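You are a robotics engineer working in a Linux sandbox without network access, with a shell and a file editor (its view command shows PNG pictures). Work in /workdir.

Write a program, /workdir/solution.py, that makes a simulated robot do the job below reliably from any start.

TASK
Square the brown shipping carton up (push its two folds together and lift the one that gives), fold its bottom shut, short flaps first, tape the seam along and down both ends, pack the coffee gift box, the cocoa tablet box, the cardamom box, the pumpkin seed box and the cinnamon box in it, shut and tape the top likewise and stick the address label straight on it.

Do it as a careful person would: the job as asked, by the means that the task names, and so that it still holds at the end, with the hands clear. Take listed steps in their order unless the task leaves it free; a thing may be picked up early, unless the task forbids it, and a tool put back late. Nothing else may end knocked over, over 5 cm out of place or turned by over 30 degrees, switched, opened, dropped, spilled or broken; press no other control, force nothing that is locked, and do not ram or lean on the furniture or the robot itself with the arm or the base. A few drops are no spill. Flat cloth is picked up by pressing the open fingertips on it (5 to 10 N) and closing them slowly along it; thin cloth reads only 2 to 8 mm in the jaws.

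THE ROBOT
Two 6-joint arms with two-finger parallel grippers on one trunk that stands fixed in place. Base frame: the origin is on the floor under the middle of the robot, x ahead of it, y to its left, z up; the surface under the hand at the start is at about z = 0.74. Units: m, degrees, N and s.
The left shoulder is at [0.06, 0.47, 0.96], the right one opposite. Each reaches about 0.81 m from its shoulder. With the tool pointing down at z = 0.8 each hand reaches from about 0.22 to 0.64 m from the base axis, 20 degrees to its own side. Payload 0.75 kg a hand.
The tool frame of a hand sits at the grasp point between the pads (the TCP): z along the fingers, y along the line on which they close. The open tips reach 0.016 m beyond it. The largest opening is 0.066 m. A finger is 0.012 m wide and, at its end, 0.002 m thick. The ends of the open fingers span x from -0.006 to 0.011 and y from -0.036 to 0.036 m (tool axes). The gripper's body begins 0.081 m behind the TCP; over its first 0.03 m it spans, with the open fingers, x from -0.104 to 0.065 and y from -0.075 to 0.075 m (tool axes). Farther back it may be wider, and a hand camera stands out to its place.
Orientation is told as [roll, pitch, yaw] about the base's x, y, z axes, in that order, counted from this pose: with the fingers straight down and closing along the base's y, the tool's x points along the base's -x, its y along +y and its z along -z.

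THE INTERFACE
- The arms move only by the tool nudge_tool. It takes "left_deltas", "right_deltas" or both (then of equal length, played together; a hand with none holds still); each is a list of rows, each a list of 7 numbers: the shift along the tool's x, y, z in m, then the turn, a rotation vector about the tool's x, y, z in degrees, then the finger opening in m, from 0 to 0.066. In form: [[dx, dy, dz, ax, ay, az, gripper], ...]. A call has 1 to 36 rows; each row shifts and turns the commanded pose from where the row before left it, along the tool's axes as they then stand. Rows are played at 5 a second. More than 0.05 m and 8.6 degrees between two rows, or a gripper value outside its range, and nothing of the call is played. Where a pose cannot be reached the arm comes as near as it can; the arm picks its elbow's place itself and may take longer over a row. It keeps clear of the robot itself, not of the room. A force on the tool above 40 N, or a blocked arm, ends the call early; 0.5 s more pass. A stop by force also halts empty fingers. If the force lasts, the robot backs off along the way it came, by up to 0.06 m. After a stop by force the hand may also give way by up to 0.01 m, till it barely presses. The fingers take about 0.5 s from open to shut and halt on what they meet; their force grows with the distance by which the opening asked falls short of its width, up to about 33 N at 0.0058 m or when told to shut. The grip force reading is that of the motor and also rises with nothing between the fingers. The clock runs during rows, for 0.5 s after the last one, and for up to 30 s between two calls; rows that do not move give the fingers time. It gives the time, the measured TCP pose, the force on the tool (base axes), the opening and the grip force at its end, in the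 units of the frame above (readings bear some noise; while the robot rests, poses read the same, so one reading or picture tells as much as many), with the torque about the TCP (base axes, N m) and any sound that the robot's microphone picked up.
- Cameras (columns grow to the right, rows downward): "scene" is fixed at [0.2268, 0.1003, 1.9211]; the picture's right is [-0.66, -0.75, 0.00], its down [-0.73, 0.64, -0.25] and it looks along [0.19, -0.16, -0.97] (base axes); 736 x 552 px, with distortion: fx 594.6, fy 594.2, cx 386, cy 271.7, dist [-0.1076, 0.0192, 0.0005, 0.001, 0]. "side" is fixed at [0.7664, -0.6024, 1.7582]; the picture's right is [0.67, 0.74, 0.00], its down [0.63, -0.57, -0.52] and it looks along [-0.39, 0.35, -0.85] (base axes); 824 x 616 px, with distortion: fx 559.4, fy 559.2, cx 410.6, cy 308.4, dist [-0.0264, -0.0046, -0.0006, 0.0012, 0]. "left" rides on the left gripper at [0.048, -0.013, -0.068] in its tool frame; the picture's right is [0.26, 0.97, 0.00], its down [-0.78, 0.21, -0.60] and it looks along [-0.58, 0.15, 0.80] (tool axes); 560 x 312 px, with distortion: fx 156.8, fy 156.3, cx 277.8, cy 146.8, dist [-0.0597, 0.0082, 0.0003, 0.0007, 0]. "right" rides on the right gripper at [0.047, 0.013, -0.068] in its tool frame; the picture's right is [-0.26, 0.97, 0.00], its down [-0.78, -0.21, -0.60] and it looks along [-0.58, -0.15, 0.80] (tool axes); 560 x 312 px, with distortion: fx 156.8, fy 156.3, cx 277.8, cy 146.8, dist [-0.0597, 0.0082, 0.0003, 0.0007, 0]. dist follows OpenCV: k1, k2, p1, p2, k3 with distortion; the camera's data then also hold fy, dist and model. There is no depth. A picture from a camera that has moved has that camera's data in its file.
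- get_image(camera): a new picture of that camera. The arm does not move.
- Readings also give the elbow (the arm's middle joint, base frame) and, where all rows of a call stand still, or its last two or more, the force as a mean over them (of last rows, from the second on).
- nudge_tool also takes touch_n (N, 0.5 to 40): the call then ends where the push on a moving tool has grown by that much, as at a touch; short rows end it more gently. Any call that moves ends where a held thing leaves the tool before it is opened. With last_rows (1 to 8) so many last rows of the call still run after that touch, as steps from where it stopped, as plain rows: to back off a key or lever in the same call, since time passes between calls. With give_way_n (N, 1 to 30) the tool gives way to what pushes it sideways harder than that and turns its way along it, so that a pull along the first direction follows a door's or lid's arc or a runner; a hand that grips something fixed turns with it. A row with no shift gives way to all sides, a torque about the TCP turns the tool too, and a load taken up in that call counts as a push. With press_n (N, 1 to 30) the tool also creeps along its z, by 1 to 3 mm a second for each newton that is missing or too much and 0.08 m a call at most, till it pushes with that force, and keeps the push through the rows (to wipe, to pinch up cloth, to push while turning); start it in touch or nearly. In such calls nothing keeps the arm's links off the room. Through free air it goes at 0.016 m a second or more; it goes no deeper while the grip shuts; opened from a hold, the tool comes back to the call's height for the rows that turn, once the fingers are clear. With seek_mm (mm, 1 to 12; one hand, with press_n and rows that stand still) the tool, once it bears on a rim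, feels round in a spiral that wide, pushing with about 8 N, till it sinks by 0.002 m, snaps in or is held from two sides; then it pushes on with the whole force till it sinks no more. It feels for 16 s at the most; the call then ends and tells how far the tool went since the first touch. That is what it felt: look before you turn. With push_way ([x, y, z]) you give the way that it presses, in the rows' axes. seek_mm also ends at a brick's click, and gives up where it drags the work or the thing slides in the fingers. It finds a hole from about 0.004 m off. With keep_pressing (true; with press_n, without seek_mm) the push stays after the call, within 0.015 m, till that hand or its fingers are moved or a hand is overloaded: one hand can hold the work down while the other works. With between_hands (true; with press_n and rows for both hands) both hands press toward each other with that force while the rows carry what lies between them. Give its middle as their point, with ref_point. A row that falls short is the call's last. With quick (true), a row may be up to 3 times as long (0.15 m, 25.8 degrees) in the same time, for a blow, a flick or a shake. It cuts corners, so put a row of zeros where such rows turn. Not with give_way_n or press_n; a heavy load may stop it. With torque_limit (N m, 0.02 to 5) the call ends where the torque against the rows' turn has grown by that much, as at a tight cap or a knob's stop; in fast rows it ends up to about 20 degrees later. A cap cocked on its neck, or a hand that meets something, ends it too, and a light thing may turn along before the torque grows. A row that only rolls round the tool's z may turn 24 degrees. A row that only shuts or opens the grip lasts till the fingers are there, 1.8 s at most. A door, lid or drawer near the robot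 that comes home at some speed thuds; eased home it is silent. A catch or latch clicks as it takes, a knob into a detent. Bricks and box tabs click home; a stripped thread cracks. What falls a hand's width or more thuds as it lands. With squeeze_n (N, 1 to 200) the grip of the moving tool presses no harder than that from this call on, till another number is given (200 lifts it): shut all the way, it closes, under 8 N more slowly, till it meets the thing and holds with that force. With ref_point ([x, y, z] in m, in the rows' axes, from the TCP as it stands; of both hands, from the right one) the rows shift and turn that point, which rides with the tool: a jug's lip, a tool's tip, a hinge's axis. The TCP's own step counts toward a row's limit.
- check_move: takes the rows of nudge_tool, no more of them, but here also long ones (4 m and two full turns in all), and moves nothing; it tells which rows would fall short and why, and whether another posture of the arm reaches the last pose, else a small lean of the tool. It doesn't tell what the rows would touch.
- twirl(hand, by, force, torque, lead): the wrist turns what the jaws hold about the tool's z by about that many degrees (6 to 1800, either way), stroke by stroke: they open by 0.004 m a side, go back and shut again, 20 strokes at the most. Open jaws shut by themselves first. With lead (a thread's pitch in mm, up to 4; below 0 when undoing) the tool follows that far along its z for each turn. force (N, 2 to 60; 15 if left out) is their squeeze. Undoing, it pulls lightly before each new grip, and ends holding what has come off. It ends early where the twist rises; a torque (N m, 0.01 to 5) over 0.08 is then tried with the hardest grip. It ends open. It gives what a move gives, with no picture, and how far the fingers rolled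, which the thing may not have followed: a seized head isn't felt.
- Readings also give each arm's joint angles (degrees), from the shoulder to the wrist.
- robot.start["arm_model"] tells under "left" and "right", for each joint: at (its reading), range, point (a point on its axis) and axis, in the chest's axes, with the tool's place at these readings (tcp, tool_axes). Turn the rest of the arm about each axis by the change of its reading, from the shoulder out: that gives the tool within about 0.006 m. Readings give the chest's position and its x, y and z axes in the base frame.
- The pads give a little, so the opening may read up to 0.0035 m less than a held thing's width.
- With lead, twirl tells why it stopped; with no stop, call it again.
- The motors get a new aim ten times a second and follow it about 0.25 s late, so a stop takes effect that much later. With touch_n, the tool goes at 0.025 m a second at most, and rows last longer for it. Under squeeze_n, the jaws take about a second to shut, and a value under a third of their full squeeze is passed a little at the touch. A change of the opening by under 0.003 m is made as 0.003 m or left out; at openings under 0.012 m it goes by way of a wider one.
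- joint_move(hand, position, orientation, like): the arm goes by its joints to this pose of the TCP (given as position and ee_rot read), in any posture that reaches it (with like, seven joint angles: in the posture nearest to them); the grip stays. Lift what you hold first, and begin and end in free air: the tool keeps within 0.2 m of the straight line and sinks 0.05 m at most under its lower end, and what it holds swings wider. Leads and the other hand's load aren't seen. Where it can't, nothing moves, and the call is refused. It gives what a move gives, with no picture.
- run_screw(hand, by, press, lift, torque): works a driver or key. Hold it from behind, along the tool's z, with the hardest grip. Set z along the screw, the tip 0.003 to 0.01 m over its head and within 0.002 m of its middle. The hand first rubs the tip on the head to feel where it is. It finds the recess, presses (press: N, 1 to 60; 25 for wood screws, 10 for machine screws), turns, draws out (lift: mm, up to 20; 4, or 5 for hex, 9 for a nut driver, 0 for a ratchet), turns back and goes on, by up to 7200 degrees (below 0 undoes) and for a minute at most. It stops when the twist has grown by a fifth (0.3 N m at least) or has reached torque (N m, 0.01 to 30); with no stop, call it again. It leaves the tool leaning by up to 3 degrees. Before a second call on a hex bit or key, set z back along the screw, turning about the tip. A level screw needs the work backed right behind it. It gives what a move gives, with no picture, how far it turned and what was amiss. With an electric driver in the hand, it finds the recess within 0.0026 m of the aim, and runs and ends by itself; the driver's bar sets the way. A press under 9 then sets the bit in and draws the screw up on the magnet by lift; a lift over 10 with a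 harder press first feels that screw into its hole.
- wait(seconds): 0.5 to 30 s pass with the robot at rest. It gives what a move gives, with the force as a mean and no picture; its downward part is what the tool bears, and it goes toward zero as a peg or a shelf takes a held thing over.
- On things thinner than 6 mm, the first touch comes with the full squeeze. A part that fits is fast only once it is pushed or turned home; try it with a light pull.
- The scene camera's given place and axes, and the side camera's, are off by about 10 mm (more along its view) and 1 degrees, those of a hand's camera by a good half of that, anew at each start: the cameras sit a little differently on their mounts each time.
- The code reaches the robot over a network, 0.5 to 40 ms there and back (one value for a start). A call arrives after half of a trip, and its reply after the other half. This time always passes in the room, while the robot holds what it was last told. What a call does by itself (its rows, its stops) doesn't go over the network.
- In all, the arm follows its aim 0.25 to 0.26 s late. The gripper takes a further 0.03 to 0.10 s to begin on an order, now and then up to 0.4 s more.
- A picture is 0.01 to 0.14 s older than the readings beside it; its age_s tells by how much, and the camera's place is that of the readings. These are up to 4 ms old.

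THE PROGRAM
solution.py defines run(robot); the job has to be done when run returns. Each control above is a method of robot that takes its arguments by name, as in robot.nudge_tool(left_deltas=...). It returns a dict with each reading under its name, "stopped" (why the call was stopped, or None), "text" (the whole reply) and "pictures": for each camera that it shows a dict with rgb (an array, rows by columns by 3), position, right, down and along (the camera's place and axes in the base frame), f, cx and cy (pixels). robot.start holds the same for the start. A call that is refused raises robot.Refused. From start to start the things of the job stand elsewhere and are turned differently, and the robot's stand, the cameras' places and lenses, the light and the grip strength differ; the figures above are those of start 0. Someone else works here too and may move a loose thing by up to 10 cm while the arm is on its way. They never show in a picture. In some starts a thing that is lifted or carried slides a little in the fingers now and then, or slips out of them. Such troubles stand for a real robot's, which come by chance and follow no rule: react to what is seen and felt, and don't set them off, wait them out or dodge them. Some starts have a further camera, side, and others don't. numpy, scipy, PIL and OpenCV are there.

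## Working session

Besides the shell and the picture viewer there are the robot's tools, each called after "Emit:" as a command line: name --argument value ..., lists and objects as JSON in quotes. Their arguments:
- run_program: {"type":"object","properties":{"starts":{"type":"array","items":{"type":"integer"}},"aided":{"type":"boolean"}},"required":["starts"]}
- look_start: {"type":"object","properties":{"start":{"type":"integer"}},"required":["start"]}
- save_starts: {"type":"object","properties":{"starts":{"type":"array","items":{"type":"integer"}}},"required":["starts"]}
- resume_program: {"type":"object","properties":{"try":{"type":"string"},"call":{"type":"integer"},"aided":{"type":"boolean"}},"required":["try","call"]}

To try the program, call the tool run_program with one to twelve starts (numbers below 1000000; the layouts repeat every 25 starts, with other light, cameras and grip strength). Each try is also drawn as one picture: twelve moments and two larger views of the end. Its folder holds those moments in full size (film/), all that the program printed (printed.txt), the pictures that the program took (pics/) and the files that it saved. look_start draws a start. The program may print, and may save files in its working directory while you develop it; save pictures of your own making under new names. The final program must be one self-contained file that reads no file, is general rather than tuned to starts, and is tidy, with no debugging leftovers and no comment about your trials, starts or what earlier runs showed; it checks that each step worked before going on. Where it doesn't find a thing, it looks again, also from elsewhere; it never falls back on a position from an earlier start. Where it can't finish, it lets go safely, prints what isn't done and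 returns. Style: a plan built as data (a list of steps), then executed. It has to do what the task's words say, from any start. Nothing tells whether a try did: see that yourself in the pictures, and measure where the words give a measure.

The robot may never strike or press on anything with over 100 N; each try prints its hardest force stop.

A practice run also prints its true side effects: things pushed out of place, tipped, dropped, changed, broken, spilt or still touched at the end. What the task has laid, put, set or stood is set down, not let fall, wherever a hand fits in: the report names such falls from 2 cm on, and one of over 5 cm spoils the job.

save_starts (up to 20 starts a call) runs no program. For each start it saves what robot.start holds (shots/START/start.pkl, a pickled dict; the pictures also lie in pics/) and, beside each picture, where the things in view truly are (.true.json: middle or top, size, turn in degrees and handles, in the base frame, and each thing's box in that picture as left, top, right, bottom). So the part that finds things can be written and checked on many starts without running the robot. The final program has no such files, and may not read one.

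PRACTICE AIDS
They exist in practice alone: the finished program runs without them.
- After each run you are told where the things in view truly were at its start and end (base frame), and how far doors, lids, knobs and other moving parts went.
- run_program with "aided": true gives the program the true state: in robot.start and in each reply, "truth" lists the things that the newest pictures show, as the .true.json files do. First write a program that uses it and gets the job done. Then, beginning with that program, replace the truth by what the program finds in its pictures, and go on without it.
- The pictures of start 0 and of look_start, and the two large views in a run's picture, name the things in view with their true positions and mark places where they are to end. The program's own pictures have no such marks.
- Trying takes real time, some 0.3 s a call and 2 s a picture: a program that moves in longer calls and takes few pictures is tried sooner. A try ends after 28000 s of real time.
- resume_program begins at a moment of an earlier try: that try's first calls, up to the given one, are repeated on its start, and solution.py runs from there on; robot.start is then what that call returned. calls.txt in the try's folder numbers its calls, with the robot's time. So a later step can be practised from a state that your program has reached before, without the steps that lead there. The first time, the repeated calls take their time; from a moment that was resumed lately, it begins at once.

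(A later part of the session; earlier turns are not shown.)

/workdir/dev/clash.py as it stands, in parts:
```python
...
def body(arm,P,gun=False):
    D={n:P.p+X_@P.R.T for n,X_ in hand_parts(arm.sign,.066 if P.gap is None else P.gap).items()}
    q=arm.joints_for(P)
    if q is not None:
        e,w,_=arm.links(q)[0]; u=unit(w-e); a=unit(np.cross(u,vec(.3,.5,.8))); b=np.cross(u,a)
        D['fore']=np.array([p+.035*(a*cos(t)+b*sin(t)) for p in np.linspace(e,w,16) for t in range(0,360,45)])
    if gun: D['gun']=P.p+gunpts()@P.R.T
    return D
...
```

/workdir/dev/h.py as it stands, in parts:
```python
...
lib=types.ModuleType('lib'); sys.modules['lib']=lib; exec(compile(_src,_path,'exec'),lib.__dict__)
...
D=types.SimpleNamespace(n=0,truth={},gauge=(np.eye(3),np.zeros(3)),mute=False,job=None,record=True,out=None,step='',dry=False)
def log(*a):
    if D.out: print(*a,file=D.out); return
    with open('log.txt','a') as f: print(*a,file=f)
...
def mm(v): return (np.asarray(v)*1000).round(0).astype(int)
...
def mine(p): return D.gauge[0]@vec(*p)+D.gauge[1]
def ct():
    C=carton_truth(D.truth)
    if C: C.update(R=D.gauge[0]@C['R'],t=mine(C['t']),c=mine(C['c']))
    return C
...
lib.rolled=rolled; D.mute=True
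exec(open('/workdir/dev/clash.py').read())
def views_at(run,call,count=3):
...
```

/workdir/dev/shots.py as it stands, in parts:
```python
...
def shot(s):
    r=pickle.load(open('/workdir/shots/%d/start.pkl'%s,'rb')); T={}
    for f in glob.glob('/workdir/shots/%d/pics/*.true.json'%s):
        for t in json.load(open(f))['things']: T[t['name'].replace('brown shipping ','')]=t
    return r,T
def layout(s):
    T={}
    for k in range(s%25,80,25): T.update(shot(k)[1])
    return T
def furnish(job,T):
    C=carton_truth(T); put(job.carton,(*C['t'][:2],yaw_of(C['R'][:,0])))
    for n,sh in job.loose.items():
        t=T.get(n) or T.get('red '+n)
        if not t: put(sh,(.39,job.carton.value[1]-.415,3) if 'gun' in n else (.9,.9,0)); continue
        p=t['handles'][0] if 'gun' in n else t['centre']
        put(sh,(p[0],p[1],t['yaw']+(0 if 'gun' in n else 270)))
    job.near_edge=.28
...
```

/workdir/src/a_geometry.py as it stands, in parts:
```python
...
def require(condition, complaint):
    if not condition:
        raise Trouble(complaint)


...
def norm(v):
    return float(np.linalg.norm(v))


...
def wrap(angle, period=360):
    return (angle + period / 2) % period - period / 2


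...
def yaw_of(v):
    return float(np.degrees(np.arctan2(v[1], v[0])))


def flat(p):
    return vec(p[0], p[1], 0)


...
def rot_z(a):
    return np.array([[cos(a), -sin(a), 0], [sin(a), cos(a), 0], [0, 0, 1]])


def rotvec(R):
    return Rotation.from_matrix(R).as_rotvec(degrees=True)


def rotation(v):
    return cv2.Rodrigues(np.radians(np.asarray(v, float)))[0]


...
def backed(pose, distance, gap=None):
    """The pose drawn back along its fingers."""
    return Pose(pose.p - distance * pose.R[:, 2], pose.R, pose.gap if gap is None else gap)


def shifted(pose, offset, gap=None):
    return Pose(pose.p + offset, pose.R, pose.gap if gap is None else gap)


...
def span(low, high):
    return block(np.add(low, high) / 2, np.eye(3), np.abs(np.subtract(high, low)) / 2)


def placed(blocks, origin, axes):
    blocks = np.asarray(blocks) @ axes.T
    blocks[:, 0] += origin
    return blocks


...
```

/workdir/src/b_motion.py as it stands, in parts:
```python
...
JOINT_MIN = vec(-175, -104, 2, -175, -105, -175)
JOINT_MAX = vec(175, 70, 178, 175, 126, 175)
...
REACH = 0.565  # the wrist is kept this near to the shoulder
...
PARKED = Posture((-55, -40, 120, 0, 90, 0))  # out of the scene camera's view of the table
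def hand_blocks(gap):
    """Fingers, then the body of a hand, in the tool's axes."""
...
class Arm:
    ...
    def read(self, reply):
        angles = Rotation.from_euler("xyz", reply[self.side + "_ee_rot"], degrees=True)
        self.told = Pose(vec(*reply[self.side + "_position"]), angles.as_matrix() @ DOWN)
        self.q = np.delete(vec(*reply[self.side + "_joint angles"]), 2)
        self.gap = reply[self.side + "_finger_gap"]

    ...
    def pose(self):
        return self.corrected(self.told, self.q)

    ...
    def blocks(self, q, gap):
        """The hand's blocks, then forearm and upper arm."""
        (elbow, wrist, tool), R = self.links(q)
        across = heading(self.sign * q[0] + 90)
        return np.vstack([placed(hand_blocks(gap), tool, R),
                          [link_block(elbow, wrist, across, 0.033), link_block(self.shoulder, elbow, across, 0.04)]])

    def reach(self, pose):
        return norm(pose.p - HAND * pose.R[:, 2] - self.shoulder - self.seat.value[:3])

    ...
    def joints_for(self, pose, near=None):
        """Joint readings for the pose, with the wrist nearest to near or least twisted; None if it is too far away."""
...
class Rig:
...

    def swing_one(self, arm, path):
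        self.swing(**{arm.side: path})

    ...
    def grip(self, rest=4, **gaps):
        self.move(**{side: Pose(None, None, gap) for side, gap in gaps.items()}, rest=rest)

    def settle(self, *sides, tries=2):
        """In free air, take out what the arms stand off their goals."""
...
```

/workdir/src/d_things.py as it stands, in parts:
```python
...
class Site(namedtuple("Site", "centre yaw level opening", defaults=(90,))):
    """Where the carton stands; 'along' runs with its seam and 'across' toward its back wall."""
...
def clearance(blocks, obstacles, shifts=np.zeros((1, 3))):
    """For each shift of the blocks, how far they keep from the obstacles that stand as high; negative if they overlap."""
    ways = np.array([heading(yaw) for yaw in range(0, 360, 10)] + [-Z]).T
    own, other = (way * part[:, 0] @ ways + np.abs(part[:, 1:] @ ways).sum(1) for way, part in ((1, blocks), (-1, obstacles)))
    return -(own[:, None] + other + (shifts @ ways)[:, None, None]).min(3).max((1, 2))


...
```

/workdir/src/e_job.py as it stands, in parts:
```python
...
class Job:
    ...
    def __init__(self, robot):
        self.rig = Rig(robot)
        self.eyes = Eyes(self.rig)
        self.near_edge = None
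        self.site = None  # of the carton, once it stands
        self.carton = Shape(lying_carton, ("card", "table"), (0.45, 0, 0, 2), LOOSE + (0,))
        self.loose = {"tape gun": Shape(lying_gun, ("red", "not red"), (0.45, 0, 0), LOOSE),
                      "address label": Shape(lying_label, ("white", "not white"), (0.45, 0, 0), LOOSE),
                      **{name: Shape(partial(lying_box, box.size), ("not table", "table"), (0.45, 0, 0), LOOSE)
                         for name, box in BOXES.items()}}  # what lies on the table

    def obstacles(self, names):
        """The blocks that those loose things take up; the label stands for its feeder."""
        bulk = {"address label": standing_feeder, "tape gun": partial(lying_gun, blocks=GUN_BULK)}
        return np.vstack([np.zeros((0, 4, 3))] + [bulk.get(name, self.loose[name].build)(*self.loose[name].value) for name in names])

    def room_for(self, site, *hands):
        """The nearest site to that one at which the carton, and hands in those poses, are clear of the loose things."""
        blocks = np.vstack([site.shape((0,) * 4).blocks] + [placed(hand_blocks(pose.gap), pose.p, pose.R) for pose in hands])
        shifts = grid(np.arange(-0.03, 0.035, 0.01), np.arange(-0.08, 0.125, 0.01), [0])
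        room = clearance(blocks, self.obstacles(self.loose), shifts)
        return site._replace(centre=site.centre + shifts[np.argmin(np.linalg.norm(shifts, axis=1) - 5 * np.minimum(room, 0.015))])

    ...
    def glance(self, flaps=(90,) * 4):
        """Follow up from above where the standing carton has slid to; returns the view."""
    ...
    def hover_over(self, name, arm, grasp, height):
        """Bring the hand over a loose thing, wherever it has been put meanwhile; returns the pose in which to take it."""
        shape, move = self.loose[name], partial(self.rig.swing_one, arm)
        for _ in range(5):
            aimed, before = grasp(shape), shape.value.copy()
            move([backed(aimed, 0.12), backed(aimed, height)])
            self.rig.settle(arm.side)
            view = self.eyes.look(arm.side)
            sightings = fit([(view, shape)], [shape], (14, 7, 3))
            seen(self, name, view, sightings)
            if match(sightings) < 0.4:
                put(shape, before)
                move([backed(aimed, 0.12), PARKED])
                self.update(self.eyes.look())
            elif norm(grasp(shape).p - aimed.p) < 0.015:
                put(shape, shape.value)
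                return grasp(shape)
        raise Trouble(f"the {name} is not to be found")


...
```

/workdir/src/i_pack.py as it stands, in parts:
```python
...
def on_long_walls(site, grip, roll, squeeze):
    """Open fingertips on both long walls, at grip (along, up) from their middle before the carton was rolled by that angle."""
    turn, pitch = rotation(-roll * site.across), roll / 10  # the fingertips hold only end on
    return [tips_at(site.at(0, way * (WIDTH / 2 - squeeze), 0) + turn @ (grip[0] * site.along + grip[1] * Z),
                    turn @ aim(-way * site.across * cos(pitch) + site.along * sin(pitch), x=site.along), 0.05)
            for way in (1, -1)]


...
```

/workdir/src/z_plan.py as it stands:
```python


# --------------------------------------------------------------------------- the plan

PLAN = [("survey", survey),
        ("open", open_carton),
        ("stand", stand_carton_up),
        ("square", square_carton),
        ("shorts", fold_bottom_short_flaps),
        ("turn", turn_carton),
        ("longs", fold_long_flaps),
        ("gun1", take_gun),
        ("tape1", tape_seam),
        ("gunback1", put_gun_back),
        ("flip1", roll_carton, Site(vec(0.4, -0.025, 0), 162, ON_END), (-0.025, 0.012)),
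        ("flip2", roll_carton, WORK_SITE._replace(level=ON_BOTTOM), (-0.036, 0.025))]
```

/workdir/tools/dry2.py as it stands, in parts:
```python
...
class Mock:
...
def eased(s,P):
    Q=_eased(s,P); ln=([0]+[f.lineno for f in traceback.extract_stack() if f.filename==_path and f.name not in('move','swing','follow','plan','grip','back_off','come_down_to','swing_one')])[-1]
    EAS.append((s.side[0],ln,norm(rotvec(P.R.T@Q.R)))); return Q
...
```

```bash
cd /workdir; cat tools/dry2.py tools/log.sh dev/clash.py dev/truth.py dev/shots.py tools/gt.py; ls runs/073_start4; cat runs/073_start4/log.txt | cut -c1-220
```

```text
"""kinematic dry run of the PLAN over layouts: python tools/dry2.py FROMSTEP(report) starts..."""
import warnings; warnings.simplefilter('ignore')
exec(open('/workdir/dev/shots.py').read())
class Mock:
    class Refused(Exception): pass
    def __init__(s,start): s.start=start
    def out(s,**k):
        r=dict(s.start,stopped=None,text='',pictures={})
        for side,a in s.job.rig.arms.items():
            pts,R,_=a.ideal(a.goal_q); r[side+'_position']=list(a.shoulder+pts[2]); r[side+'_ee_rot']=list(Rotation.from_matrix(R@DOWN).as_euler('xyz',degrees=True))
            r[side+'_joint angles']=list(np.insert(a.goal_q,2,0)); r[side+'_finger_gap']=a.goal_gap
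        return r
    nudge_tool=joint_move=wait=out
D.record=False; D.dry=True; D.out=open(os.devnull,'w'); lib.require=lambda c,m:None
class NoView:
    guesses=[None]
Eyes.look=lambda s,c='scene':NoView(); lib.fit=lambda *a:[]; lib.match=lambda s:1; lib.search=lambda *a:1; lib.seen=lib.report=lib.inhand=lib.rolled=lib.forces=lambda *a:None
if os.path.exists('/workdir/dev/drypatch.py'): exec(open('/workdir/dev/drypatch.py').read())
ROWS=[]; _play=Rig.play
def play(s,rows):
    n=len(next(iter(rows.values()))); ln=([0]+[f.lineno for f in traceback.extract_stack() if f.filename==_path and f.name not in('move','swing','follow','play','grip','back_off','come_down_to','swing_one')])[-1]
    for i in range(n): ROWS.append((ln,{k:rows[k][i] if k in rows else (a.goal_q,a.goal_gap) for k,a in s.arms.items()},set(rows),getattr(D.job,'gun_pose',None)))
    return _play(s,rows)
Rig.play=play
_eased=Arm.eased; EAS=[]
def eased(s,P):
    Q=_eased(s,P); ln=([0]+[f.lineno for f in traceback.extract_stack() if f.filename==_path and f.name not in('move','swing','follow','plan','grip','back_off','come_down_to','swing_one')])[-1]
    EAS.append((s.side[0],ln,norm(rotvec(P.R.T@Q.R)))); return Q
Arm.eased=eased
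LINES=_src.splitlines()
def obst(job):
    O=dict(FIX)
    for n,B in ((n,job.obstacles([n])) for n in job.loose):
        for i,b in enumerate(B):
            h=np.linalg.norm(b[1:],axis=1); O[n[:5]+str(i)]=(b[0],(b[1:]/h[:,None]).T,h)
    return O
def check(job,name,O,W,s):
    arms=job.rig.arms
    def note(key,v,txt):
        if (name,key) not in W or v<W[name,key][0]: W[name,key]=(v,s,txt)
    for k,ln,a in EAS: note('%s%d ease'%(k,ln),-a,ln)
    for (ln,a,mv,_),(l2,b,_,_) in zip(ROWS,ROWS[1:]):
        for k in mv: note(k[0]+' speed',-np.abs(a[k][0]-b[k][0]).max(),l2); note('%s%d q5'%(k[0],ln),abs(a[k][0][4]) if 'swing' not in LINES[ln-1] and 'joints' not in LINES[ln-1] else 99,ln)
    for ln,row,moving,gun in ROWS[::2]:
        B={}
        for k,a in arms.items():
            q,gap=row[k]; P=a.pose_at(q,gap); B[k]=body(a,P,gun is not None and k=='right')
            if k not in moving: continue
            note(k[0]+' reach',-a.reach(P)*1000,ln); m=np.minimum(q-JOINT_MIN,JOINT_MAX-q); note(k[0]+' limit',m.min(),'%d q%d'%(ln,m.argmin()+1))
            for part,x in B[k].items():
                for m,b in O.items():
                    if (m=='table' and part in('tip','finger','gun')) or np.linalg.norm(b[0]-P.p)>.45 and m not in FIX: continue
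                    if part in('tip','finger','gun') and (m[:4] in name or m[:4]=='tape' and 'gun' in name): continue
                    note(k[0]+' obst',boxdist(x,b).min()*1000,'%d %s-%s'%(ln,part,m))
        L,R=(np.vstack(list(B[k].values())) for k in SIDES)
        if L[:,1].min()-R[:,1].max()<.06: note('hands',cKDTree(L).query(R,distance_upper_bound=.06)[0].min()*1000,ln)
LIM={'speed':-14,'q5':12,'ease':-10,'reach':-580,'limit':5,'obst':10,'hands':12}
if __name__=='__main__':
    names=sys.argv[1].split(','); W={}
    for s in map(int,sys.argv[2:] or range(25)):
        M=Mock(shot(s)[0]); D.job=M.job=job=Job(M); furnish(job,layout(s)); job.rig.swing(PARKED,PARKED)
        for name,step,*args in PLAN[1:]:
            del ROWS[:],EAS[:]; O=obst(job)
            try: step(job,*args)
            except Trouble as e: print(s,name,e,[f.lineno for f in traceback.extract_tb(e.__traceback__)][1:3]); break
            if name in names or names==['all']: check(job,name,O,W,s)
            if name==names[-1]: break
    for (name,key),(v,s,txt) in W.items():
        if v<LIM[key.split()[-1]]: print('%-8s %-8s %5.0f start %2d %s | %s'%(name,key,v,s,txt,LINES[int(str(txt).split()[0])-1].strip()[:70]))
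#!/bin/bash
for d in ${@:-$(ls -d /workdir/runs/*/ | sort -V | tail -1)}; do [ -d "$d" ] || d=$(ls -d /workdir/runs/$d*); for e in $d; do echo "== $(basename $e)"; cat $e/log.txt | grep -E "${G:-.}" | grep -vE "${V:-^MARK}" | sed 's/np.float64//g; s/  */ /g; s/\[ /[/g; s/ tilt=0//; s/(the readings.*//' | cut -c1-${W:-170}; done; done
"""clearance checks (new library)"""
def boxpts(x0,x1,y0,y1,z0,z1,h=.012):
    a=[np.linspace(u,v,max(2,int((v-u)/h)+2)) for u,v in((x0,x1),(y0,y1),(z0,z1))]
    G=np.stack(np.meshgrid(*a,indexing='ij'),-1); m=np.ones(G.shape[:3],bool); m[1:-1,1:-1,1:-1]=0; return G[m]
def hand_parts(s,g):
    F=[]
    for z in np.arange(.016,-.082,-.008):
        w=min(.029,.006+(.016-z)*.33); o=min(.027,.002+(.016-z)*.4)
        F+=[(x,k*(g/2+y),z) for x in(-w,0,w) for y in(0,o) for k in(-1,1)]
    F=np.array(F)
    return dict(tip=F[F[:,2]>-.012],finger=F[F[:,2]<=-.012],rail=boxpts(-.025,.025,-.075,.075,-.107,-.081),motor=boxpts(-.045,.03,-.027,.027,-.225,-.1),
      d405=boxpts(-.113,-.04,-.023,.023,-.145,-.098),cam=boxpts(.03,.065,min(0,.03*s),max(0,.03*s),-.1,-.075))
def gunpts():
    a=np.radians(np.arange(0,360,15)); ring=lambda c,r:np.array([(c[0]+r*np.cos(t),c[1]+r*np.sin(t),z) for t in a for z in(-.028,0,.028)])
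    P=np.vstack([boxpts(-.0625,.0625,-.015,.015,-.012,.012),ring((.124,.024),.054),ring((.23,-.028),.02),boxpts(.06,.24,-.04,0,-.028,.028)])
    return (P-vec(.045,0,0))@(DOWN@rot_z(180))
def body(arm,P,gun=False):
    D={n:P.p+X_@P.R.T for n,X_ in hand_parts(arm.sign,.066 if P.gap is None else P.gap).items()}
    q=arm.joints_for(P)
    if q is not None:
        e,w,_=arm.links(q)[0]; u=unit(w-e); a=unit(np.cross(u,vec(.3,.5,.8))); b=np.cross(u,a)
        D['fore']=np.array([p+.035*(a*cos(t)+b*sin(t)) for p in np.linspace(e,w,16) for t in range(0,360,45)])
    if gun: D['gun']=P.p+gunpts()@P.R.T
    return D
def gap2(L,R,gun=False):
    A=body(Arm('left'),L); B=body(Arm('right'),R,gun); best=(9,'','')
    for n,x in A.items():
        T=cKDTree(x)
        for m,y in B.items(): best=min(best,(T.query(y)[0].min(),n,m))
    return '%.0f %s-%s'%(best[0]*1000,*best[1:])
def boxdist(X_,b):
    d=np.abs((X_-b[0])@b[1])-b[2]; return np.linalg.norm(np.maximum(d,0),axis=1)+np.minimum(d.max(1),0)
FIX={'table':(vec(.65,0,.70),np.eye(3),vec(.43,1,.04)),'plate':(vec(-.1,0,.80),np.eye(3),vec(.27,.7,.03))}
def panels(R,t,th,fl={}):
    d=vec(0,-cos(th),sin(th)); A=vec(0,-.12,.0015); B=vec(0,.12,.0015); P={}
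    for n,c,e,h,hh in(('f',vec(0,0,.0015),Y,.12,.051),('b',vec(0,0,.0015)+.17*d,-Y,.12,.051),('r',A+.085*d,-d,.085,.047),('l',B+.085*d,d,.085,.047)):
        nin=np.cross(X,e); P[n]=(t+R@c,R@np.c_[X,e,nin],vec(hh,h,.002))
        for m,s in(('b',-1),('t',1)):
            a=fl.get(n+m,0); u=s*X*cos(a)+nin*sin(a)
            P[n+m]=(t+R@(c+s*hh*X+.0425*u),R@np.c_[u,e,np.cross(u,e)],vec(.0425,h-.002,.002))
    return P
def clear(side,P,B={},lim=.012,skip=('tip',),gun=False):
    arm=Arm(side); q=arm.joints_for(P); out=[]
    if q is None: return ['UNREACH']
    if not within_limits(q,3): out.append('LIMIT%s'%q.round(0))
    for n,x in body(arm,P,gun).items():
        if n in skip: continue
        for m,b in {**B,**FIX}.items():
            d=boxdist(x,b).min()
            if d<lim: out.append('%s-%s:%.0f'%(n,m,d*1000))
    return out
"""development only: the carton's full pose from the aided truth"""
import numpy as np
from scipy.spatial.transform import Rotation as Rot
from scipy.optimize import least_squares
def carton_truth(T):
    T={k.replace('brown shipping ',''):v for k,v in T.items()}
    th=None
    for n in('right wall','left wall','back wall'):
        if 'carton '+n in T: th=T['carton '+n]['now']; th=180-th if n=='back wall' else th; break
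    def model(th):
        t=np.radians(th); d=np.array([0,-np.cos(t),np.sin(t)]); nr=np.array([0,-np.sin(t),-np.cos(t)]); z0=.0015; h=.0018
        A=np.array([0,-.12,z0]); B=np.array([0,.12,z0]); C=A+.17*d; D=B+.17*d; X=np.array([1.,0,0]); Y=np.array([0,1.,0])
        W={'front':(np.zeros(3),.051,Y),'back':((C+D)/2+[0,0,h],.051,-Y),'right':(A+.085*d+h*nr,.047,-d),'left':(B+.085*d-h*nr,.047,d)}
        P=[];Q=[]
        def add(a,b): P.append(a);Q.append(b)
        def addv(a,b): VP.append(a);VQ.append(b)
        VP=[];VQ=[]
        if 'carton' in T: add(np.zeros(3),T['carton']['centre'])
        if 'carton inside' in T: add(np.array([-.045,0,.0865]),T['carton inside']['top'])
        for n,(c,x,ax) in W.items():
            t=T.get('carton %s wall'%n)
            if t: add(c,t['centre']); add({'right':A,'back':C,'left':D}[n],t['pivot']); addv(-X,t['axis'])
            for e,s in(('bottom',-1),('top',1)):
                t=T.get('carton %s %s flap'%(n,e))
                if t: add(c+s*x*X,t['pivot']); addv(-s*ax,t['axis'])
        return map(np.array,(P,Q,VP,VQ))
    def fit(th):
        P,Q,VP,VQ=model(th)
        if len(P)<2 or len(VP)<1: return None
        R=Rot.align_vectors(np.r_[Q-Q.mean(0),VQ*.1],np.r_[P-P.mean(0),VP*.1])[0].as_matrix(); t=Q.mean(0)-R@P.mean(0)
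        return np.abs(P@R.T+t-Q).mean()+.1*np.abs(VP@R.T-VQ).mean(),R,t,th
    F=[f for f in map(fit,[th] if th is not None else np.arange(2,178,1.)) if f]
    if not F: return None
    e,R,t,th=min(F,key=lambda f:f[0])
    fl={''.join(w[0] for w in n.split()[1:3]):v['now'] for n,v in T.items() if n.endswith('flap')}
    c=t+R@np.array([0,-.085*np.cos(np.radians(th)),.0015+.085*np.sin(np.radians(th))])
    return dict(R=R,t=t,c=c,th=th,fl=fl,err=e)
def describe(T):
    C=carton_truth(T); s=''
    if C:
        R=C['R']; s='th=%.1f c=%s top=%s long=%s '%(C['th'],C['c'].round(3),R[:,0].round(2),R[:,1].round(2))+' '.join('%s=%.0f'%(k,v) for k,v in sorted(C['fl'].items(),key=lambda kv:kv[0][::-1]) if abs(v)>.5 or C['th']>20)
    return s
def gun_truth(T):
    t=T.get('red tape gun')
    if not t: return None
    c=np.array(t['centre']); h=np.array(t['handles'][0]); return dict(c=c,h=h,d=(c-h)/np.linalg.norm(c-h),tilt=t['tilt'],yaw=t['yaw'],z=t['foot_top_z'])
exec(open('/workdir/dev/h.py').read())
def shot(s):
    r=pickle.load(open('/workdir/shots/%d/start.pkl'%s,'rb')); T={}
    for f in glob.glob('/workdir/shots/%d/pics/*.true.json'%s):
        for t in json.load(open(f))['things']: T[t['name'].replace('brown shipping ','')]=t
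    return r,T
def layout(s):
    T={}
    for k in range(s%25,80,25): T.update(shot(k)[1])
    return T
def furnish(job,T):
    C=carton_truth(T); put(job.carton,(*C['t'][:2],yaw_of(C['R'][:,0])))
    for n,sh in job.loose.items():
        t=T.get(n) or T.get('red '+n)
        if not t: put(sh,(.39,job.carton.value[1]-.415,3) if 'gun' in n else (.9,.9,0)); continue
        p=t['handles'][0] if 'gun' in n else t['centre']
        put(sh,(p[0],p[1],t['yaw']+(0 if 'gun' in n else 270)))
    job.near_edge=.28
class Still:
    def __init__(s,r): s.start=r
import sys; exec(open('/workdir/dev/h.py').read())
run=glob.glob('/workdir/runs/%s*'%sys.argv[1])[0]; key=sys.argv[2]; a,b=map(int,sys.argv[3:5]); last=None
for n,k,r in loadall(run+'/replies.pkl'):
    if r and a<=n<=b:
        for t in r.get('truth',[]):
            if key in t['name']:
                v=(t['name'][-14:],mm(t['centre']).tolist(),t.get('yaw'),t.get('tilt'),t.get('now'))
                if v!=last: print(n,k,*v,*[(s[0],mm(r[s+'_position']).tolist(),r[s+'_finger_gap']) for s in SIDES if s+'_position' in r])
                last=v
calls.txt
film
film.png
fit189.jpg
fit202.jpg
lib.py
log.txt
marks.pkl
pics
printed.txt
replies.pkl
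solution.py
MARK 175 flip1
squeezed 180 | [476  45 886] lag [ 7 10 -2] F [ 9  6 -6] | [ 408 -119  888] lag [ 2 -4  0] F [-10 -13   7]
 180  th=92 c [422 -28 876] yaw=156.6 tilt=0 bb=90 fb=90 lb=92 rb=92 lag [ 7 10 -2] [ 2 -4  0]
rolled 181 | [458  53 991] lag [ 7 11 -3] F [17  2 -5] | [ 395 -113  990] lag [ 3 -4 -4] F [-3 -9 -9]
 181  th=92 c [417 -26 969] yaw=157.7 tilt=35 bb=90 fb=90 lb=92 rb=92 lag [ 7 11 -3] [ 3 -4 -4]
rolled 182 | [421  68 918] lag [ 7 12  4] F [ 6 10  3] | [ 366 -102  913] lag [ 3 -3 -1] F [ 0 -7  4]
 182  th=92 o [ 374 -101  886] yaw=-17.6 tilt=87 bb=90 fb=90 lb=91 rb=91 lag [ 7 12  4] [ 3 -3 -1]
down 183 | [420  67 890] lag [ 6 11  3] F [-7 16  4] | [ 365 -102  886] lag [ 1 -4 -1] F [ -9 -15   8]
 183  th=92 o [ 378 -103  866] yaw=-18.1 tilt=88 bb=90 fb=90 lb=90 rb=90 lag [ 6 11  3] [ 1 -4 -1]
  seen 189 [400 -22] [162  90  90  89  90  90] err [27 83] yaw -0.0 th -2.0 match 0.52 0.69 0.66
done 1s 189  th=92 o [ 374 -105  864] yaw=-17.7 tilt=88 bb=90 fb=90 rb=90 lag [-5  2  0] [-2  0 -2]
MARK 189 flip2
squeezed 193 | [467  55 887] lag [ 7 11  1] F [-10  16   6] | [ 417 -116  890] lag [ 6 -5  3] F [-10 -18   8]
 193  th=92 o [ 381 -102  868] yaw=-17.1 tilt=89 bb=90 fb=90 rb=90 lag [ 7 11  1] [ 6 -5  3]
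rolled 194 | [ 449   65 1004] lag [10 11 -7] F [16  4 -5] | [ 387 -102 1010] lag [ 4 -3 -1] F [ 5 -6 -5]
 194  th=92 o [372 -94 970] yaw=-20.2 tilt=90 bb=90 fb=90 rb=90 lag [10 11 -7] [ 4 -3 -1]
rolled 195 | [406  86 872] lag [ 7 12 -1] F [ 8 11  2] | [334 -78 867] lag [-1 -3 -5] F [-10 -15   7]
 195  th=92 c [386   0 824] yaw=-21.6 tilt=15 bb=90 fb=90 rb=90 lag [ 7 12 -1] [-1 -3 -5]
down 196 | [408  86 829] lag [ 9 12  0] F [-2 14  5] | [334 -77 827] lag [-1 -2 -2] F [-10 -16  12]
 196  th=92 c [398  -6 795] yaw=-22.8 tilt=2 bb=90 fb=90 lb=90 rb=90 lag [ 9 12  0] [-1 -2 -2]
  seen 202 [391  -7] [158  90   2  -1  -1   4] err [-3  0] yaw -0.1 th -2.0 match 0.72 0.91 0.80
done 1s 202  th=92 c [395  -8 792] yaw=-21.8 tilt=0 lag [-2  1 -2] [-1  1  0]
MARK 202 end
```

View /workdir/runs/073_start4/fit202.jpg

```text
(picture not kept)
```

```bash
cd /workdir; cat >> src/i_pack.py <<'EOF'


Slot = namedtuple("Slot", "along across height pitch roll")  # the hand leans so as to fit between the flaps
FLOOR = TABLE + 2 * SHEET
PLATE = span((-0.3, -0.7, TABLE), (0.17, 0.7, 0.83))  # on which the arms stand


def holding_box(size, slot, centre, axes):
    """The tool's pose on a box that has this centre and these axes."""
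    point = vec(-0.15 * slot.along, 0, size[2] / 2 - 0.007)
    return Pose(centre + axes @ point, axes @ aim(-Z * cos(slot.pitch) - X * sin(slot.pitch), x=X), min(size[1] + 0.016, OPEN))


def on_box(job, arm, name, slot, box):
    """The pose in which to take the lying box, from whichever end suits the arm and the things around."""
    size = 2 * np.linalg.norm(box.blocks[0, 1:], axis=1)
    around = np.vstack([job.obstacles(job.loose.keys() - {name}), job.carton.blocks, [PLATE]])

    def merit(pose):
        if arm.reach(pose) > REACH:
            return -1000 * arm.reach(pose)
        q = arm.joints_for(pose)
        room = clearance(placed(hand_blocks(pose.gap), pose.p, pose.R)[6:], around)[0]
        return min(*(q - JOINT_MIN), *(JOINT_MAX - q), 25) + 2000 * min(room, 0.015) - abs(q[5]) / 30

    return max((holding_box(size, slot, box.blocks[0, 0], rot_z(box.yaw + turn)) for turn in (0, 180)), key=merit)


def pack_box(job, name, slot):
    """Take a box from the table and set it down in its slot in the carton."""
    rig, box = job.rig, job.loose[name]
    arm, size = rig.left if box.centre[1] > 0 else rig.right, BOXES[name].size
    move, site, outward = partial(rig.move_one, arm), job.site, np.sign(slot.across) * job.site.across
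    grasp = job.hover_over(name, arm, partial(on_box, job, arm, name, slot), 0.07)
    move(backed(grasp, 0.035), step=0.012)
    rig.settle(arm.side)
    move(grasp, step=0.008)
    rig.grip(**{arm.side: 0})
    move(shifted(grasp, 0.05 * Z, 0), step=0.012)
    boxlog(name, arm, 'lifted')
    require(abs(arm.gap - size[1]) < 0.006, f"the {name} is not between the fingers")

    centre = flat(site.at(slot.along, slot.across, 0))
    centre[2] = FLOOR + slot.height + (size[1] * sin(slot.roll) + size[2] * cos(slot.roll)) / 2
    down = holding_box(size, slot, centre, rotation(np.sign(slot.across) * slot.roll * site.along) @ rot_z(site.yaw))._replace(gap=0)
    inward = -np.sign(slot.along) * site.along
    way_in = [Pose(vec(*(down.p + aside * outward + ahead * inward)[:2], max(z, down.p[2] + 0.012)), down.R, 0)
              for aside, ahead, z in ((-0.02, 0.025, 1), (-0.01, 0.02, 0.945), (0.005, 0.015, 0.9), (0.005, 0.012, 0.86),
                                      (-0.008, 0.012, 0.835), (-0.008, 0.01, 0.81), (0, 0, 0))]
    high = Pose(flat(grasp.p) + Z, grasp.R, 0)
    rig.swing_one(arm, [high, way_in[0]])
    rig.settle(arm.side)
    boxlog(name, arm, 'over')
    require(abs(arm.gap - size[1]) < 0.006, f"the {name} has slipped from the fingers")
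    move(way_in[1:], step=0.01)
    boxlog(name, arm, 'in')
    move(down, step=0.005, rest=2)
    boxlog(name, arm, 'down')
    rig.grip(**{arm.side: grasp.gap})
    boxlog(name, arm, 'open')
    move([pose._replace(gap=grasp.gap) for pose in way_in[::-1]], step=0.012)
    boxlog(name, arm, 'out')
    del job.loose[name]
    arm.trim[:] = 0
    rig.swing_one(arm, [high, PARKED])
    job.glance((0,) * 4)
EOF
python - <<'EOF'
import re
p='/workdir/src/b_motion.py'; s=open(p).read()
s=s.replace('''    def swing_one(self, arm, path):
''','''    def move_one(self, arm, path, **pace):
        return self.move(**{arm.side: path}, **pace)

    def swing_one(self, arm, path):
''')
open(p,'w').write(s)
p='/workdir/src/e_job.py'; s=open(p).read()
s=s.replace('''            elif norm(grasp(shape).p - aimed.p) < 0.015:
''','''            elif norm(grasp(shape).p - aimed.p) < 0.015 and norm(rotvec(grasp(shape).R.T @ aimed.R)) < 15:
''')
s=s.replace('''        self.site = None  # of the carton, once it stands
''','''        self.site = None  # of the carton, once it stands
        self.gun_pose = None  # in which the gun was taken, while it is held
''')
open(p,'w').write(s)
p='/workdir/src/z_plan.py'; s=open(p).read()
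s=s.replace('''WORK_SITE._replace(level=ON_BOTTOM), (-0.036, 0.025))]''','''Site(vec(0.4, 0, 0), 157, ON_BOTTOM), (-0.036, 0.025)),
        ("coffee", pack_box, "coffee gift box", Slot(0.055, -0.038, 0, -5, 22)),
        ("cocoa", pack_box, "cocoa tablet box", Slot(-0.057, -0.038, 0, 25, 22)),
        ("cardamom", pack_box, "cardamom box", Slot(0.045, 0.036, 0, 0, 20)),
        ("pumpkin", pack_box, "pumpkin seed box", Slot(-0.055, 0.036, 0, 25, 20)),
        ("cinnamon", pack_box, "cinnamon box", Slot(-0.055, 0.03, 0.032, 22, 16))]''')
open(p,'w').write(s)
p='/workdir/dev/h.py'; s=open(p).read()
s=s.replace("exec(open('/workdir/dev/clash.py').read())","""def boxlog(name,arm,tag):
    if D.dry: return
    t=D.truth.get(name); C=ct(); site=D.job.site; M=np.array([site.along,site.across,Z]); o=[]
    if t:
        c=mine(t['centre']); P=arm.pose
        o=['hand',mm((c-P.p)@P.R),'tilt',t.get('tilt')]+(['at',mm(M@(c-site.centre-FLOOR*Z)),'yaw %.0f'%wrap(t['yaw']-90+yaw_of(D.gauge[0][:,0])-site.yaw,180)] if tag!='lifted' else [])
    if C and tag not in('lifted','over'): o+=['slid',mm(M@(C['c']-site.centre))[:2],*['%s=%.0f'%(k,v) for k,v in C['fl'].items() if k[1]=='t' and abs(v)>3]]
    log('  ',name[:4],tag,D.n,*o,'lag',mm(M@arm.lag),'gap',arm.gap)
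lib.boxlog=boxlog
exec(open('/workdir/dev/clash.py').read())""")
open(p,'w').write(s)
EOF
cat dev/drypatch.py; python tools/dry2.py coffee,cocoa,cardamom,pumpkin,cinnamon 2>&1 | tail -60
```

```text
13 pumpkin the right arm cannot follow the way to [ 0.41 -0.53  0.82] [1435, 435]
coffee   l435 ease   -44 start 17 435 | return self.move(**{arm.side: path}, **pace)
coffee   l1447 ease   -44 start 17 1447 | rig.swing_one(arm, [high, way_in[0]])
coffee   l obst       7 start 15 435 tip-cocoa0 | return self.move(**{arm.side: path}, **pace)
cocoa    l435 ease   -31 start 17 435 | return self.move(**{arm.side: path}, **pace)
cocoa    l1447 ease   -29 start 17 1447 | rig.swing_one(arm, [high, way_in[0]])
cocoa    l speed    -52 start  2 435 | return self.move(**{arm.side: path}, **pace)
cocoa    l962 q5      8 start 16 962 | move([backed(aimed, 0.12), backed(aimed, height)])
cocoa    l435 q5      0 start 16 435 | return self.move(**{arm.side: path}, **pace)
cocoa    l1434 q5     7 start 19 1434 | rig.grip(**{arm.side: 0})
cocoa    l obst      -2 start 21 435 finger-addre0 | return self.move(**{arm.side: path}, **pace)
cardamom l435 ease   -14 start 17 435 | return self.move(**{arm.side: path}, **pace)
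cardamom l1447 ease   -15 start  7 1447 | rig.swing_one(arm, [high, way_in[0]])
cardamom l1461 ease   -15 start  7 1461 | rig.swing_one(arm, [high, PARKED])
cardamom l obst       4 start  7 435 finger-addre0 | return self.move(**{arm.side: path}, **pace)
pumpkin  r435 ease   -40 start 11 435 | return self.move(**{arm.side: path}, **pace)
pumpkin  r1447 ease   -40 start 11 1447 | rig.swing_one(arm, [high, way_in[0]])
pumpkin  r speed    -50 start 12 435 | return self.move(**{arm.side: path}, **pace)
pumpkin  r962 q5      6 start 17 962 | move([backed(aimed, 0.12), backed(aimed, height)])
pumpkin  r435 q5      1 start 17 435 | return self.move(**{arm.side: path}, **pace)
pumpkin  r1434 q5     4 start  1 1434 | rig.grip(**{arm.side: 0})
pumpkin  r limit      2 start 12 435 q6 | return self.move(**{arm.side: path}, **pace)
cinnamon r435 ease   -36 start 11 435 | return self.move(**{arm.side: path}, **pace)
cinnamon r1447 ease   -36 start 11 1447 | rig.swing_one(arm, [high, way_in[0]])
cinnamon r1461 ease   -15 start  2 1461 | rig.swing_one(arm, [high, PARKED])
cinnamon r speed    -49 start  4 435 | return self.move(**{arm.side: path}, **pace)
cinnamon r435 q5      2 start  4 435 | return self.move(**{arm.side: path}, **pace)
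cinnamon r1434 q5     3 start  4 1434 | rig.grip(**{arm.side: 0})
cinnamon r obst      -1 start 17 435 finger-tape 1 | return self.move(**{arm.side: path}, **pace)cat: dev/drypatch.py: No such file or directory
```

```bash
cd /workdir; cat > tmp/s.py <<'EOF'
import sys; sys.argv=['x']; src=open('/workdir/tools/dry2.py').read().split("if __name__")[0]; exec(src)
for s in range(25):
    M=Mock(shot(s)[0]); D.job=M.job=job=Job(M); T=layout(s); furnish(job,T)
    a=job.room_for(WORK_SITE); site=Site(vec(0.4, 0, 0), 157, ON_BOTTOM); b=job.room_for(site); c=job.room_for(site,*on_long_walls(site,(-.036,.025),90,-.015))
    g=job.loose['tape gun']
    print(s,'work',mm(a.centre[:2]),'pack',mm(b.centre[:2]),'hands',mm(c.centre[:2]),'gun' if 'red tape gun' in T else 'GUESS',mm(g.value[:2]),'lab',mm(job.loose['address label'].value[:2]),round(job.loose['address label'].yaw),'cof',mm(job.loose['coffee gift box'].value[:2]),'pump',mm(job.loose['pumpkin seed box'].value[:2]))
EOF
python tmp/s.py
```

```text
0 work [420 -30] pack [400   0] hands [390   0] GUESS [ 390 -450] lab [580 210] 180 cof [403 417] pump [ 378 -599]
1 work [420 -30] pack [400   0] hands [370 -10] GUESS [ 390 -398] lab [705 259] 177 cof [525 216] pump [ 460 -545]
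2 work [420 -30] pack [400   0] hands [380 -20] GUESS [ 390 -326] lab [550 378] 199 cof [315 504] pump [ 375 -475]
3 work [420 -30] pack [400   0] hands [390 -30] GUESS [ 390 -400] lab [580 260] 180 cof [330 209] pump [ 425 -576]
4 work [420 -30] pack [400   0] hands [390   0] GUESS [ 390 -299] lab [600 354] 160 cof [336 305] pump [ 530 -422]
5 work [420 -30] pack [400   0] hands [400   0] gun [ 437 -253] lab [630 410] 180 cof [571 541] pump [ 459 -443]
6 work [420 -30] pack [400   0] hands [400   0] GUESS [ 390 -385] lab [639 298] 208 cof [574 467] pump [ 345 -498]
7 work [420 -30] pack [390 -20] hands [410 -20] gun [ 437 -453] lab [630 210] 180 cof [415 403] pump [ 389 -602]
8 work [420 -30] pack [400   0] hands [400   0] GUESS [ 390 -359] lab [647 285] 198 cof [609 448] pump [ 417 -570]
9 work [420 -30] pack [400   0] hands [380 -50] gun [ 424 -360] lab [582 353] 198 cof [457 217] pump [ 416 -477]
10 work [420 -30] pack [400   0] hands [400  10] GUESS [ 390 -400] lab [580 260] 180 cof [365 181] pump [ 327 -562]
11 work [420  10] pack [400  10] hands [400  30] gun [ 365 -207] lab [620 387] 182 cof [410 563] pump [ 347 -315]
12 work [420 -20] pack [400   0] hands [400   0] gun [ 387 -253] lab [580 410] 180 cof [357 344] pump [ 323 -393]
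13 work [420 -30] pack [400   0] hands [370 -10] GUESS [ 390 -445] lab [499 223] 172 cof [339 268] pump [ 418 -528]
14 work [420 -30] pack [400   0] hands [390   0] GUESS [ 390 -350] lab [580 310] 180 cof [348 309] pump [ 365 -539]
15 work [420 -30] pack [400   0] hands [390   0] GUESS [ 390 -300] lab [580 360] 180 cof [365 305] pump [ 354 -439]
16 work [420 -30] pack [400   0] hands [400   0] GUESS [ 390 -414] lab [625 279] 145 cof [381 206] pump [ 536 -598]
17 work [420 -30] pack [400   0] hands [400 -60] GUESS [ 390 -373] lab [627 302] 151 cof [452 223] pump [ 331 -456]
18 work [420 -30] pack [400   0] hands [390   0] GUESS [ 390 -350] lab [580 310] 180 cof [374 431] pump [ 341 -486]
19 work [420 -30] pack [400   0] hands [400   0] GUESS [ 390 -326] lab [656 280] 179 cof [527 460] pump [ 347 -441]
20 work [420 -30] pack [400   0] hands [390   0] gun [ 387 -303] lab [580 360] 180 cof [381 304] pump [ 386 -456]
21 work [420 -20] pack [400   0] hands [400   0] GUESS [ 390 -250] lab [580 410] 180 cof [366 616] pump [ 384 -411]
22 work [420 -30] pack [400   0] hands [380   0] GUESS [ 390 -275] lab [568 369] 189 cof [415 305] pump [ 523 -485]
23 work [420 -30] pack [400   0] hands [400   0] gun [ 387 -403] lab [580 260] 180 cof [448 207] pump [ 338 -568]
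24 work [420 -20] pack [400   0] hands [400   0] gun [ 387 -253] lab [580 410] 180 cof [361 523] pump [ 446 -381]
```

```bash
cd /workdir; sed -i "s/'come_down_to','swing_one')/'come_down_to','swing_one','move_one')/g" tools/dry2.py
cat > tmp/p.py <<'EOF'
exec(open('/workdir/dev/h.py').read())
import itertools
def way(site,size,slot):
    outward=np.sign(slot.across)*site.across
    centre = flat(site.at(slot.along, slot.across, 0))
    centre[2] = FLOOR + slot.height + (size[1] * sin(slot.roll) + size[2] * cos(slot.roll)) / 2
    down = holding_box(size, slot, centre, rotation(np.sign(slot.across) * slot.roll * site.along) @ rot_z(site.yaw))._replace(gap=size[1])
    inward = -np.sign(slot.along) * site.along
    return [Pose(vec(*(down.p + aside * outward + ahead * inward)[:2], max(z, down.p[2] + 0.012)), down.R, size[1])
              for aside, ahead, z in ((-0.02, 0.025, 1), (-0.01, 0.02, 0.945), (0.005, 0.015, 0.9), (0.005, 0.012, 0.86),
                                      (-0.008, 0.012, 0.835), (-0.008, 0.01, 0.81), (0, 0, 0))]+[down]
site=Site(vec(.4,0,0),157,ON_BOTTOM); M=np.array([site.along,site.across,Z])
for n,f,name,slot in PLAN[-5:]:
    arm=Arm('left' if n[0:2] in('co','ca') else 'right'); W=way(site,BOXES[name].size,slot)
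    print(n,'z axis',(M@W[0].R[:,2]).round(2))
    for P in W:
        Q=arm.eased(P); B=body(arm,Q); o=[]
        for k in('finger','rail','d405','cam','motor'):
            x=(B[k]-site.centre)@M.T; x=x[x[:,2]<.935]
            if len(x): o.append('%s a%d..%d n%d..%d'%(k,*mm([x[:,0].min(),x[:,0].max(),x[:,1].min(),x[:,1].max()])))
        print('   z%.3f reach %.3f ease %.0f'%(P.p[2],arm.reach(P),norm(rotvec(P.R.T@Q.R))),*o)
EOF
python tmp/p.py
```

```text
coffee z axis [ 0.09  0.37 -0.92]
   z1.000 reach 0.671 ease 31
   z0.945 reach 0.657 ease 26
   z0.900 reach 0.653 ease 25 finger a24..77 n-101..1
   z0.860 reach 0.644 ease 22 finger a22..86 n-109..4 rail a33..84 n-131..-49 cam a85..123 n-84..-52
   z0.835 reach 0.633 ease 19 finger a19..82 n-100..14 rail a27..82 n-126..28 d405 a6..16 n-74..-73 cam a81..120 n-78..-43 motor a22..88 n-78..-22
   z0.810 reach 0.630 ease 18 finger a20..82 n-101..13 rail a28..82 n-126..27 d405 a-56..20 n-80..-29 cam a82..120 n-79..-44 motor a11..91 n-83..-23
   z0.800 reach 0.627 ease 17 finger a29..90 n-109..5 rail a36..90 n-135..19 d405 a-48..29 n-90..-37 cam a90..129 n-88..-52 motor a20..100 n-94..-32
   z0.788 reach 0.627 ease 17 finger a29..90 n-109..5 rail a36..90 n-135..19 d405 a-48..30 n-93..-37 cam a90..128 n-88..-52 motor a19..101 n-96..-32
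cocoa z axis [-0.42  0.34 -0.84]
   z1.000 reach 0.620 ease 15
   z0.945 reach 0.614 ease 13
   z0.900 reach 0.618 ease 14 finger a-37..44 n-105..2 rail a35..43 n-127..-114 cam a40..83 n-80..-43
   z0.860 reach 0.615 ease 13 finger a-41..40 n-116..4 rail a-6..54 n-139..19 cam a34..79 n-85..-44 motor a24..64 n-89..-30
   z0.835 reach 0.604 ease 10 finger a-42..36 n-106..14 rail a-15..49 n-132..27 d405 a-22..-13 n-85..-61 cam a32..76 n-76..-35 motor a-16..72 n-88..-22
   z0.810 reach 0.604 ease 11 finger a-44..34 n-105..14 rail a-17..47 n-131..28 d405 a-59..4 n-93..-38 cam a30..74 n-76..-35 motor a-21..88 n-95..-21
   z0.796 reach 0.617 ease 14 finger a-53..28 n-109..10 rail a-25..42 n-134..25 d405 a-79..8 n-101..-41 cam a22..67 n-78..-38 motor a-26..98 n-98..-23
   z0.784 reach 0.617 ease 14 finger a-53..28 n-109..10 rail a-25..42 n-134..26 d405 a-82..8 n-102..-41 cam a22..67 n-78..-38 motor a-26..105 n-99..-23
cardamom z axis [ 0.   -0.34 -0.94]
   z1.000 reach 0.575 ease 3
   z0.945 reach 0.547 ease 0
   z0.900 reach 0.525 ease 0 finger a-4..50 n14..107
   z0.860 reach 0.514 ease 0 finger a-3..55 n13..118 rail a1..51 n77..151 cam a56..91 n60..69
   z0.835 reach 0.515 ease 0 finger a-3..55 n0..105 rail a1..51 n-1..138 d405 a-87..-14 n43..90 cam a56..91 n28..65 motor a-19..56 n50..94
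   z0.810 reach 0.511 ease 0 finger a-1..57 n0..105 rail a3..53 n-12..138 d405 a-85..-12 n43..98 cam a58..93 n28..65 motor a-17..58 n40..102
   z0.788 reach 0.498 ease 0 finger a9..67 n8..113 rail a13..63 n-4..146 d405 a-75..-2 n51..110 cam a68..103 n36..73 motor a-7..68 n48..118
   z0.776 reach 0.497 ease 0 finger a9..67 n8..113 rail a13..63 n-4..146 d405 a-75..-2 n51..110 cam a68..103 n36..73 motor a-7..68 n48..122
pumpkin z axis [-0.42 -0.31 -0.85]
   z1.000 reach 0.683 ease 33
   z0.945 reach 0.678 ease 31
   z0.900 reach 0.685 ease 33 finger a-45..30 n-33..73 cam a52..74 n5..38
   z0.860 reach 0.680 ease 31 finger a-49..44 n-35..79 rail a-31..53 n-64..90 cam a29..78 n4..44 motor a27..49 n-19..35
   z0.835 reach 0.665 ease 27 finger a-48..41 n-42..71 rail a-30..56 n-69..89 cam a29..77 n-1..37 motor a-9..62 n-27..39
   z0.810 reach 0.664 ease 27 finger a-50..39 n-42..71 rail a-33..54 n-69..89 d405 a-61..-10 n-10..43 cam a27..75 n-1..38 motor a-30..72 n-30..43
   z0.791 reach 0.673 ease 29 finger a-61..30 n-38..76 rail a-44..45 n-65..93 d405 a-98..-8 n-12..53 cam a16..65 n3..42 motor a-41..74 n-33..46
   z0.779 reach 0.673 ease 29 finger a-61..29 n-38..76 rail a-44..44 n-65..93 d405 a-98..-4 n-12..53 cam a16..65 n3..42 motor a-41..79 n-37..46
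cinnamon z axis [-0.37 -0.26 -0.89]
   z1.000 reach 0.670 ease 29
   z0.945 reach 0.664 ease 27
   z0.900 reach 0.670 ease 28 finger a-44..25 n-34..62 cam a61..65 n6..25
   z0.860 reach 0.664 ease 27 finger a-47..37 n-35..69 rail a-33..41 n-67..85 cam a27..74 n3..41 motor a23..41 n-20..22
   z0.835 reach 0.649 ease 22 finger a-47..35 n-42..61 rail a-32..47 n-73..84 cam a26..73 n-2..34 motor a-15..51 n-28..33
   z0.817 reach 0.648 ease 22 finger a-49..32 n-42..61 rail a-34..45 n-72..85 d405 a-59..-20 n-14..35 cam a24..70 n-2..35 motor a-36..59 n-30..37
   z0.817 reach 0.657 ease 25 finger a-59..24 n-37..66 rail a-44..37 n-69..88 d405 a-69..-28 n-11..38 cam a14..61 n2..39 motor a-45..50 n-29..40
   z0.805 reach 0.657 ease 25 finger a-59..23 n-37..66 rail a-45..37 n-69..88 d405 a-87..-23 n-13..41 cam a14..61 n2..39 motor a-46..55 n-30..40
```

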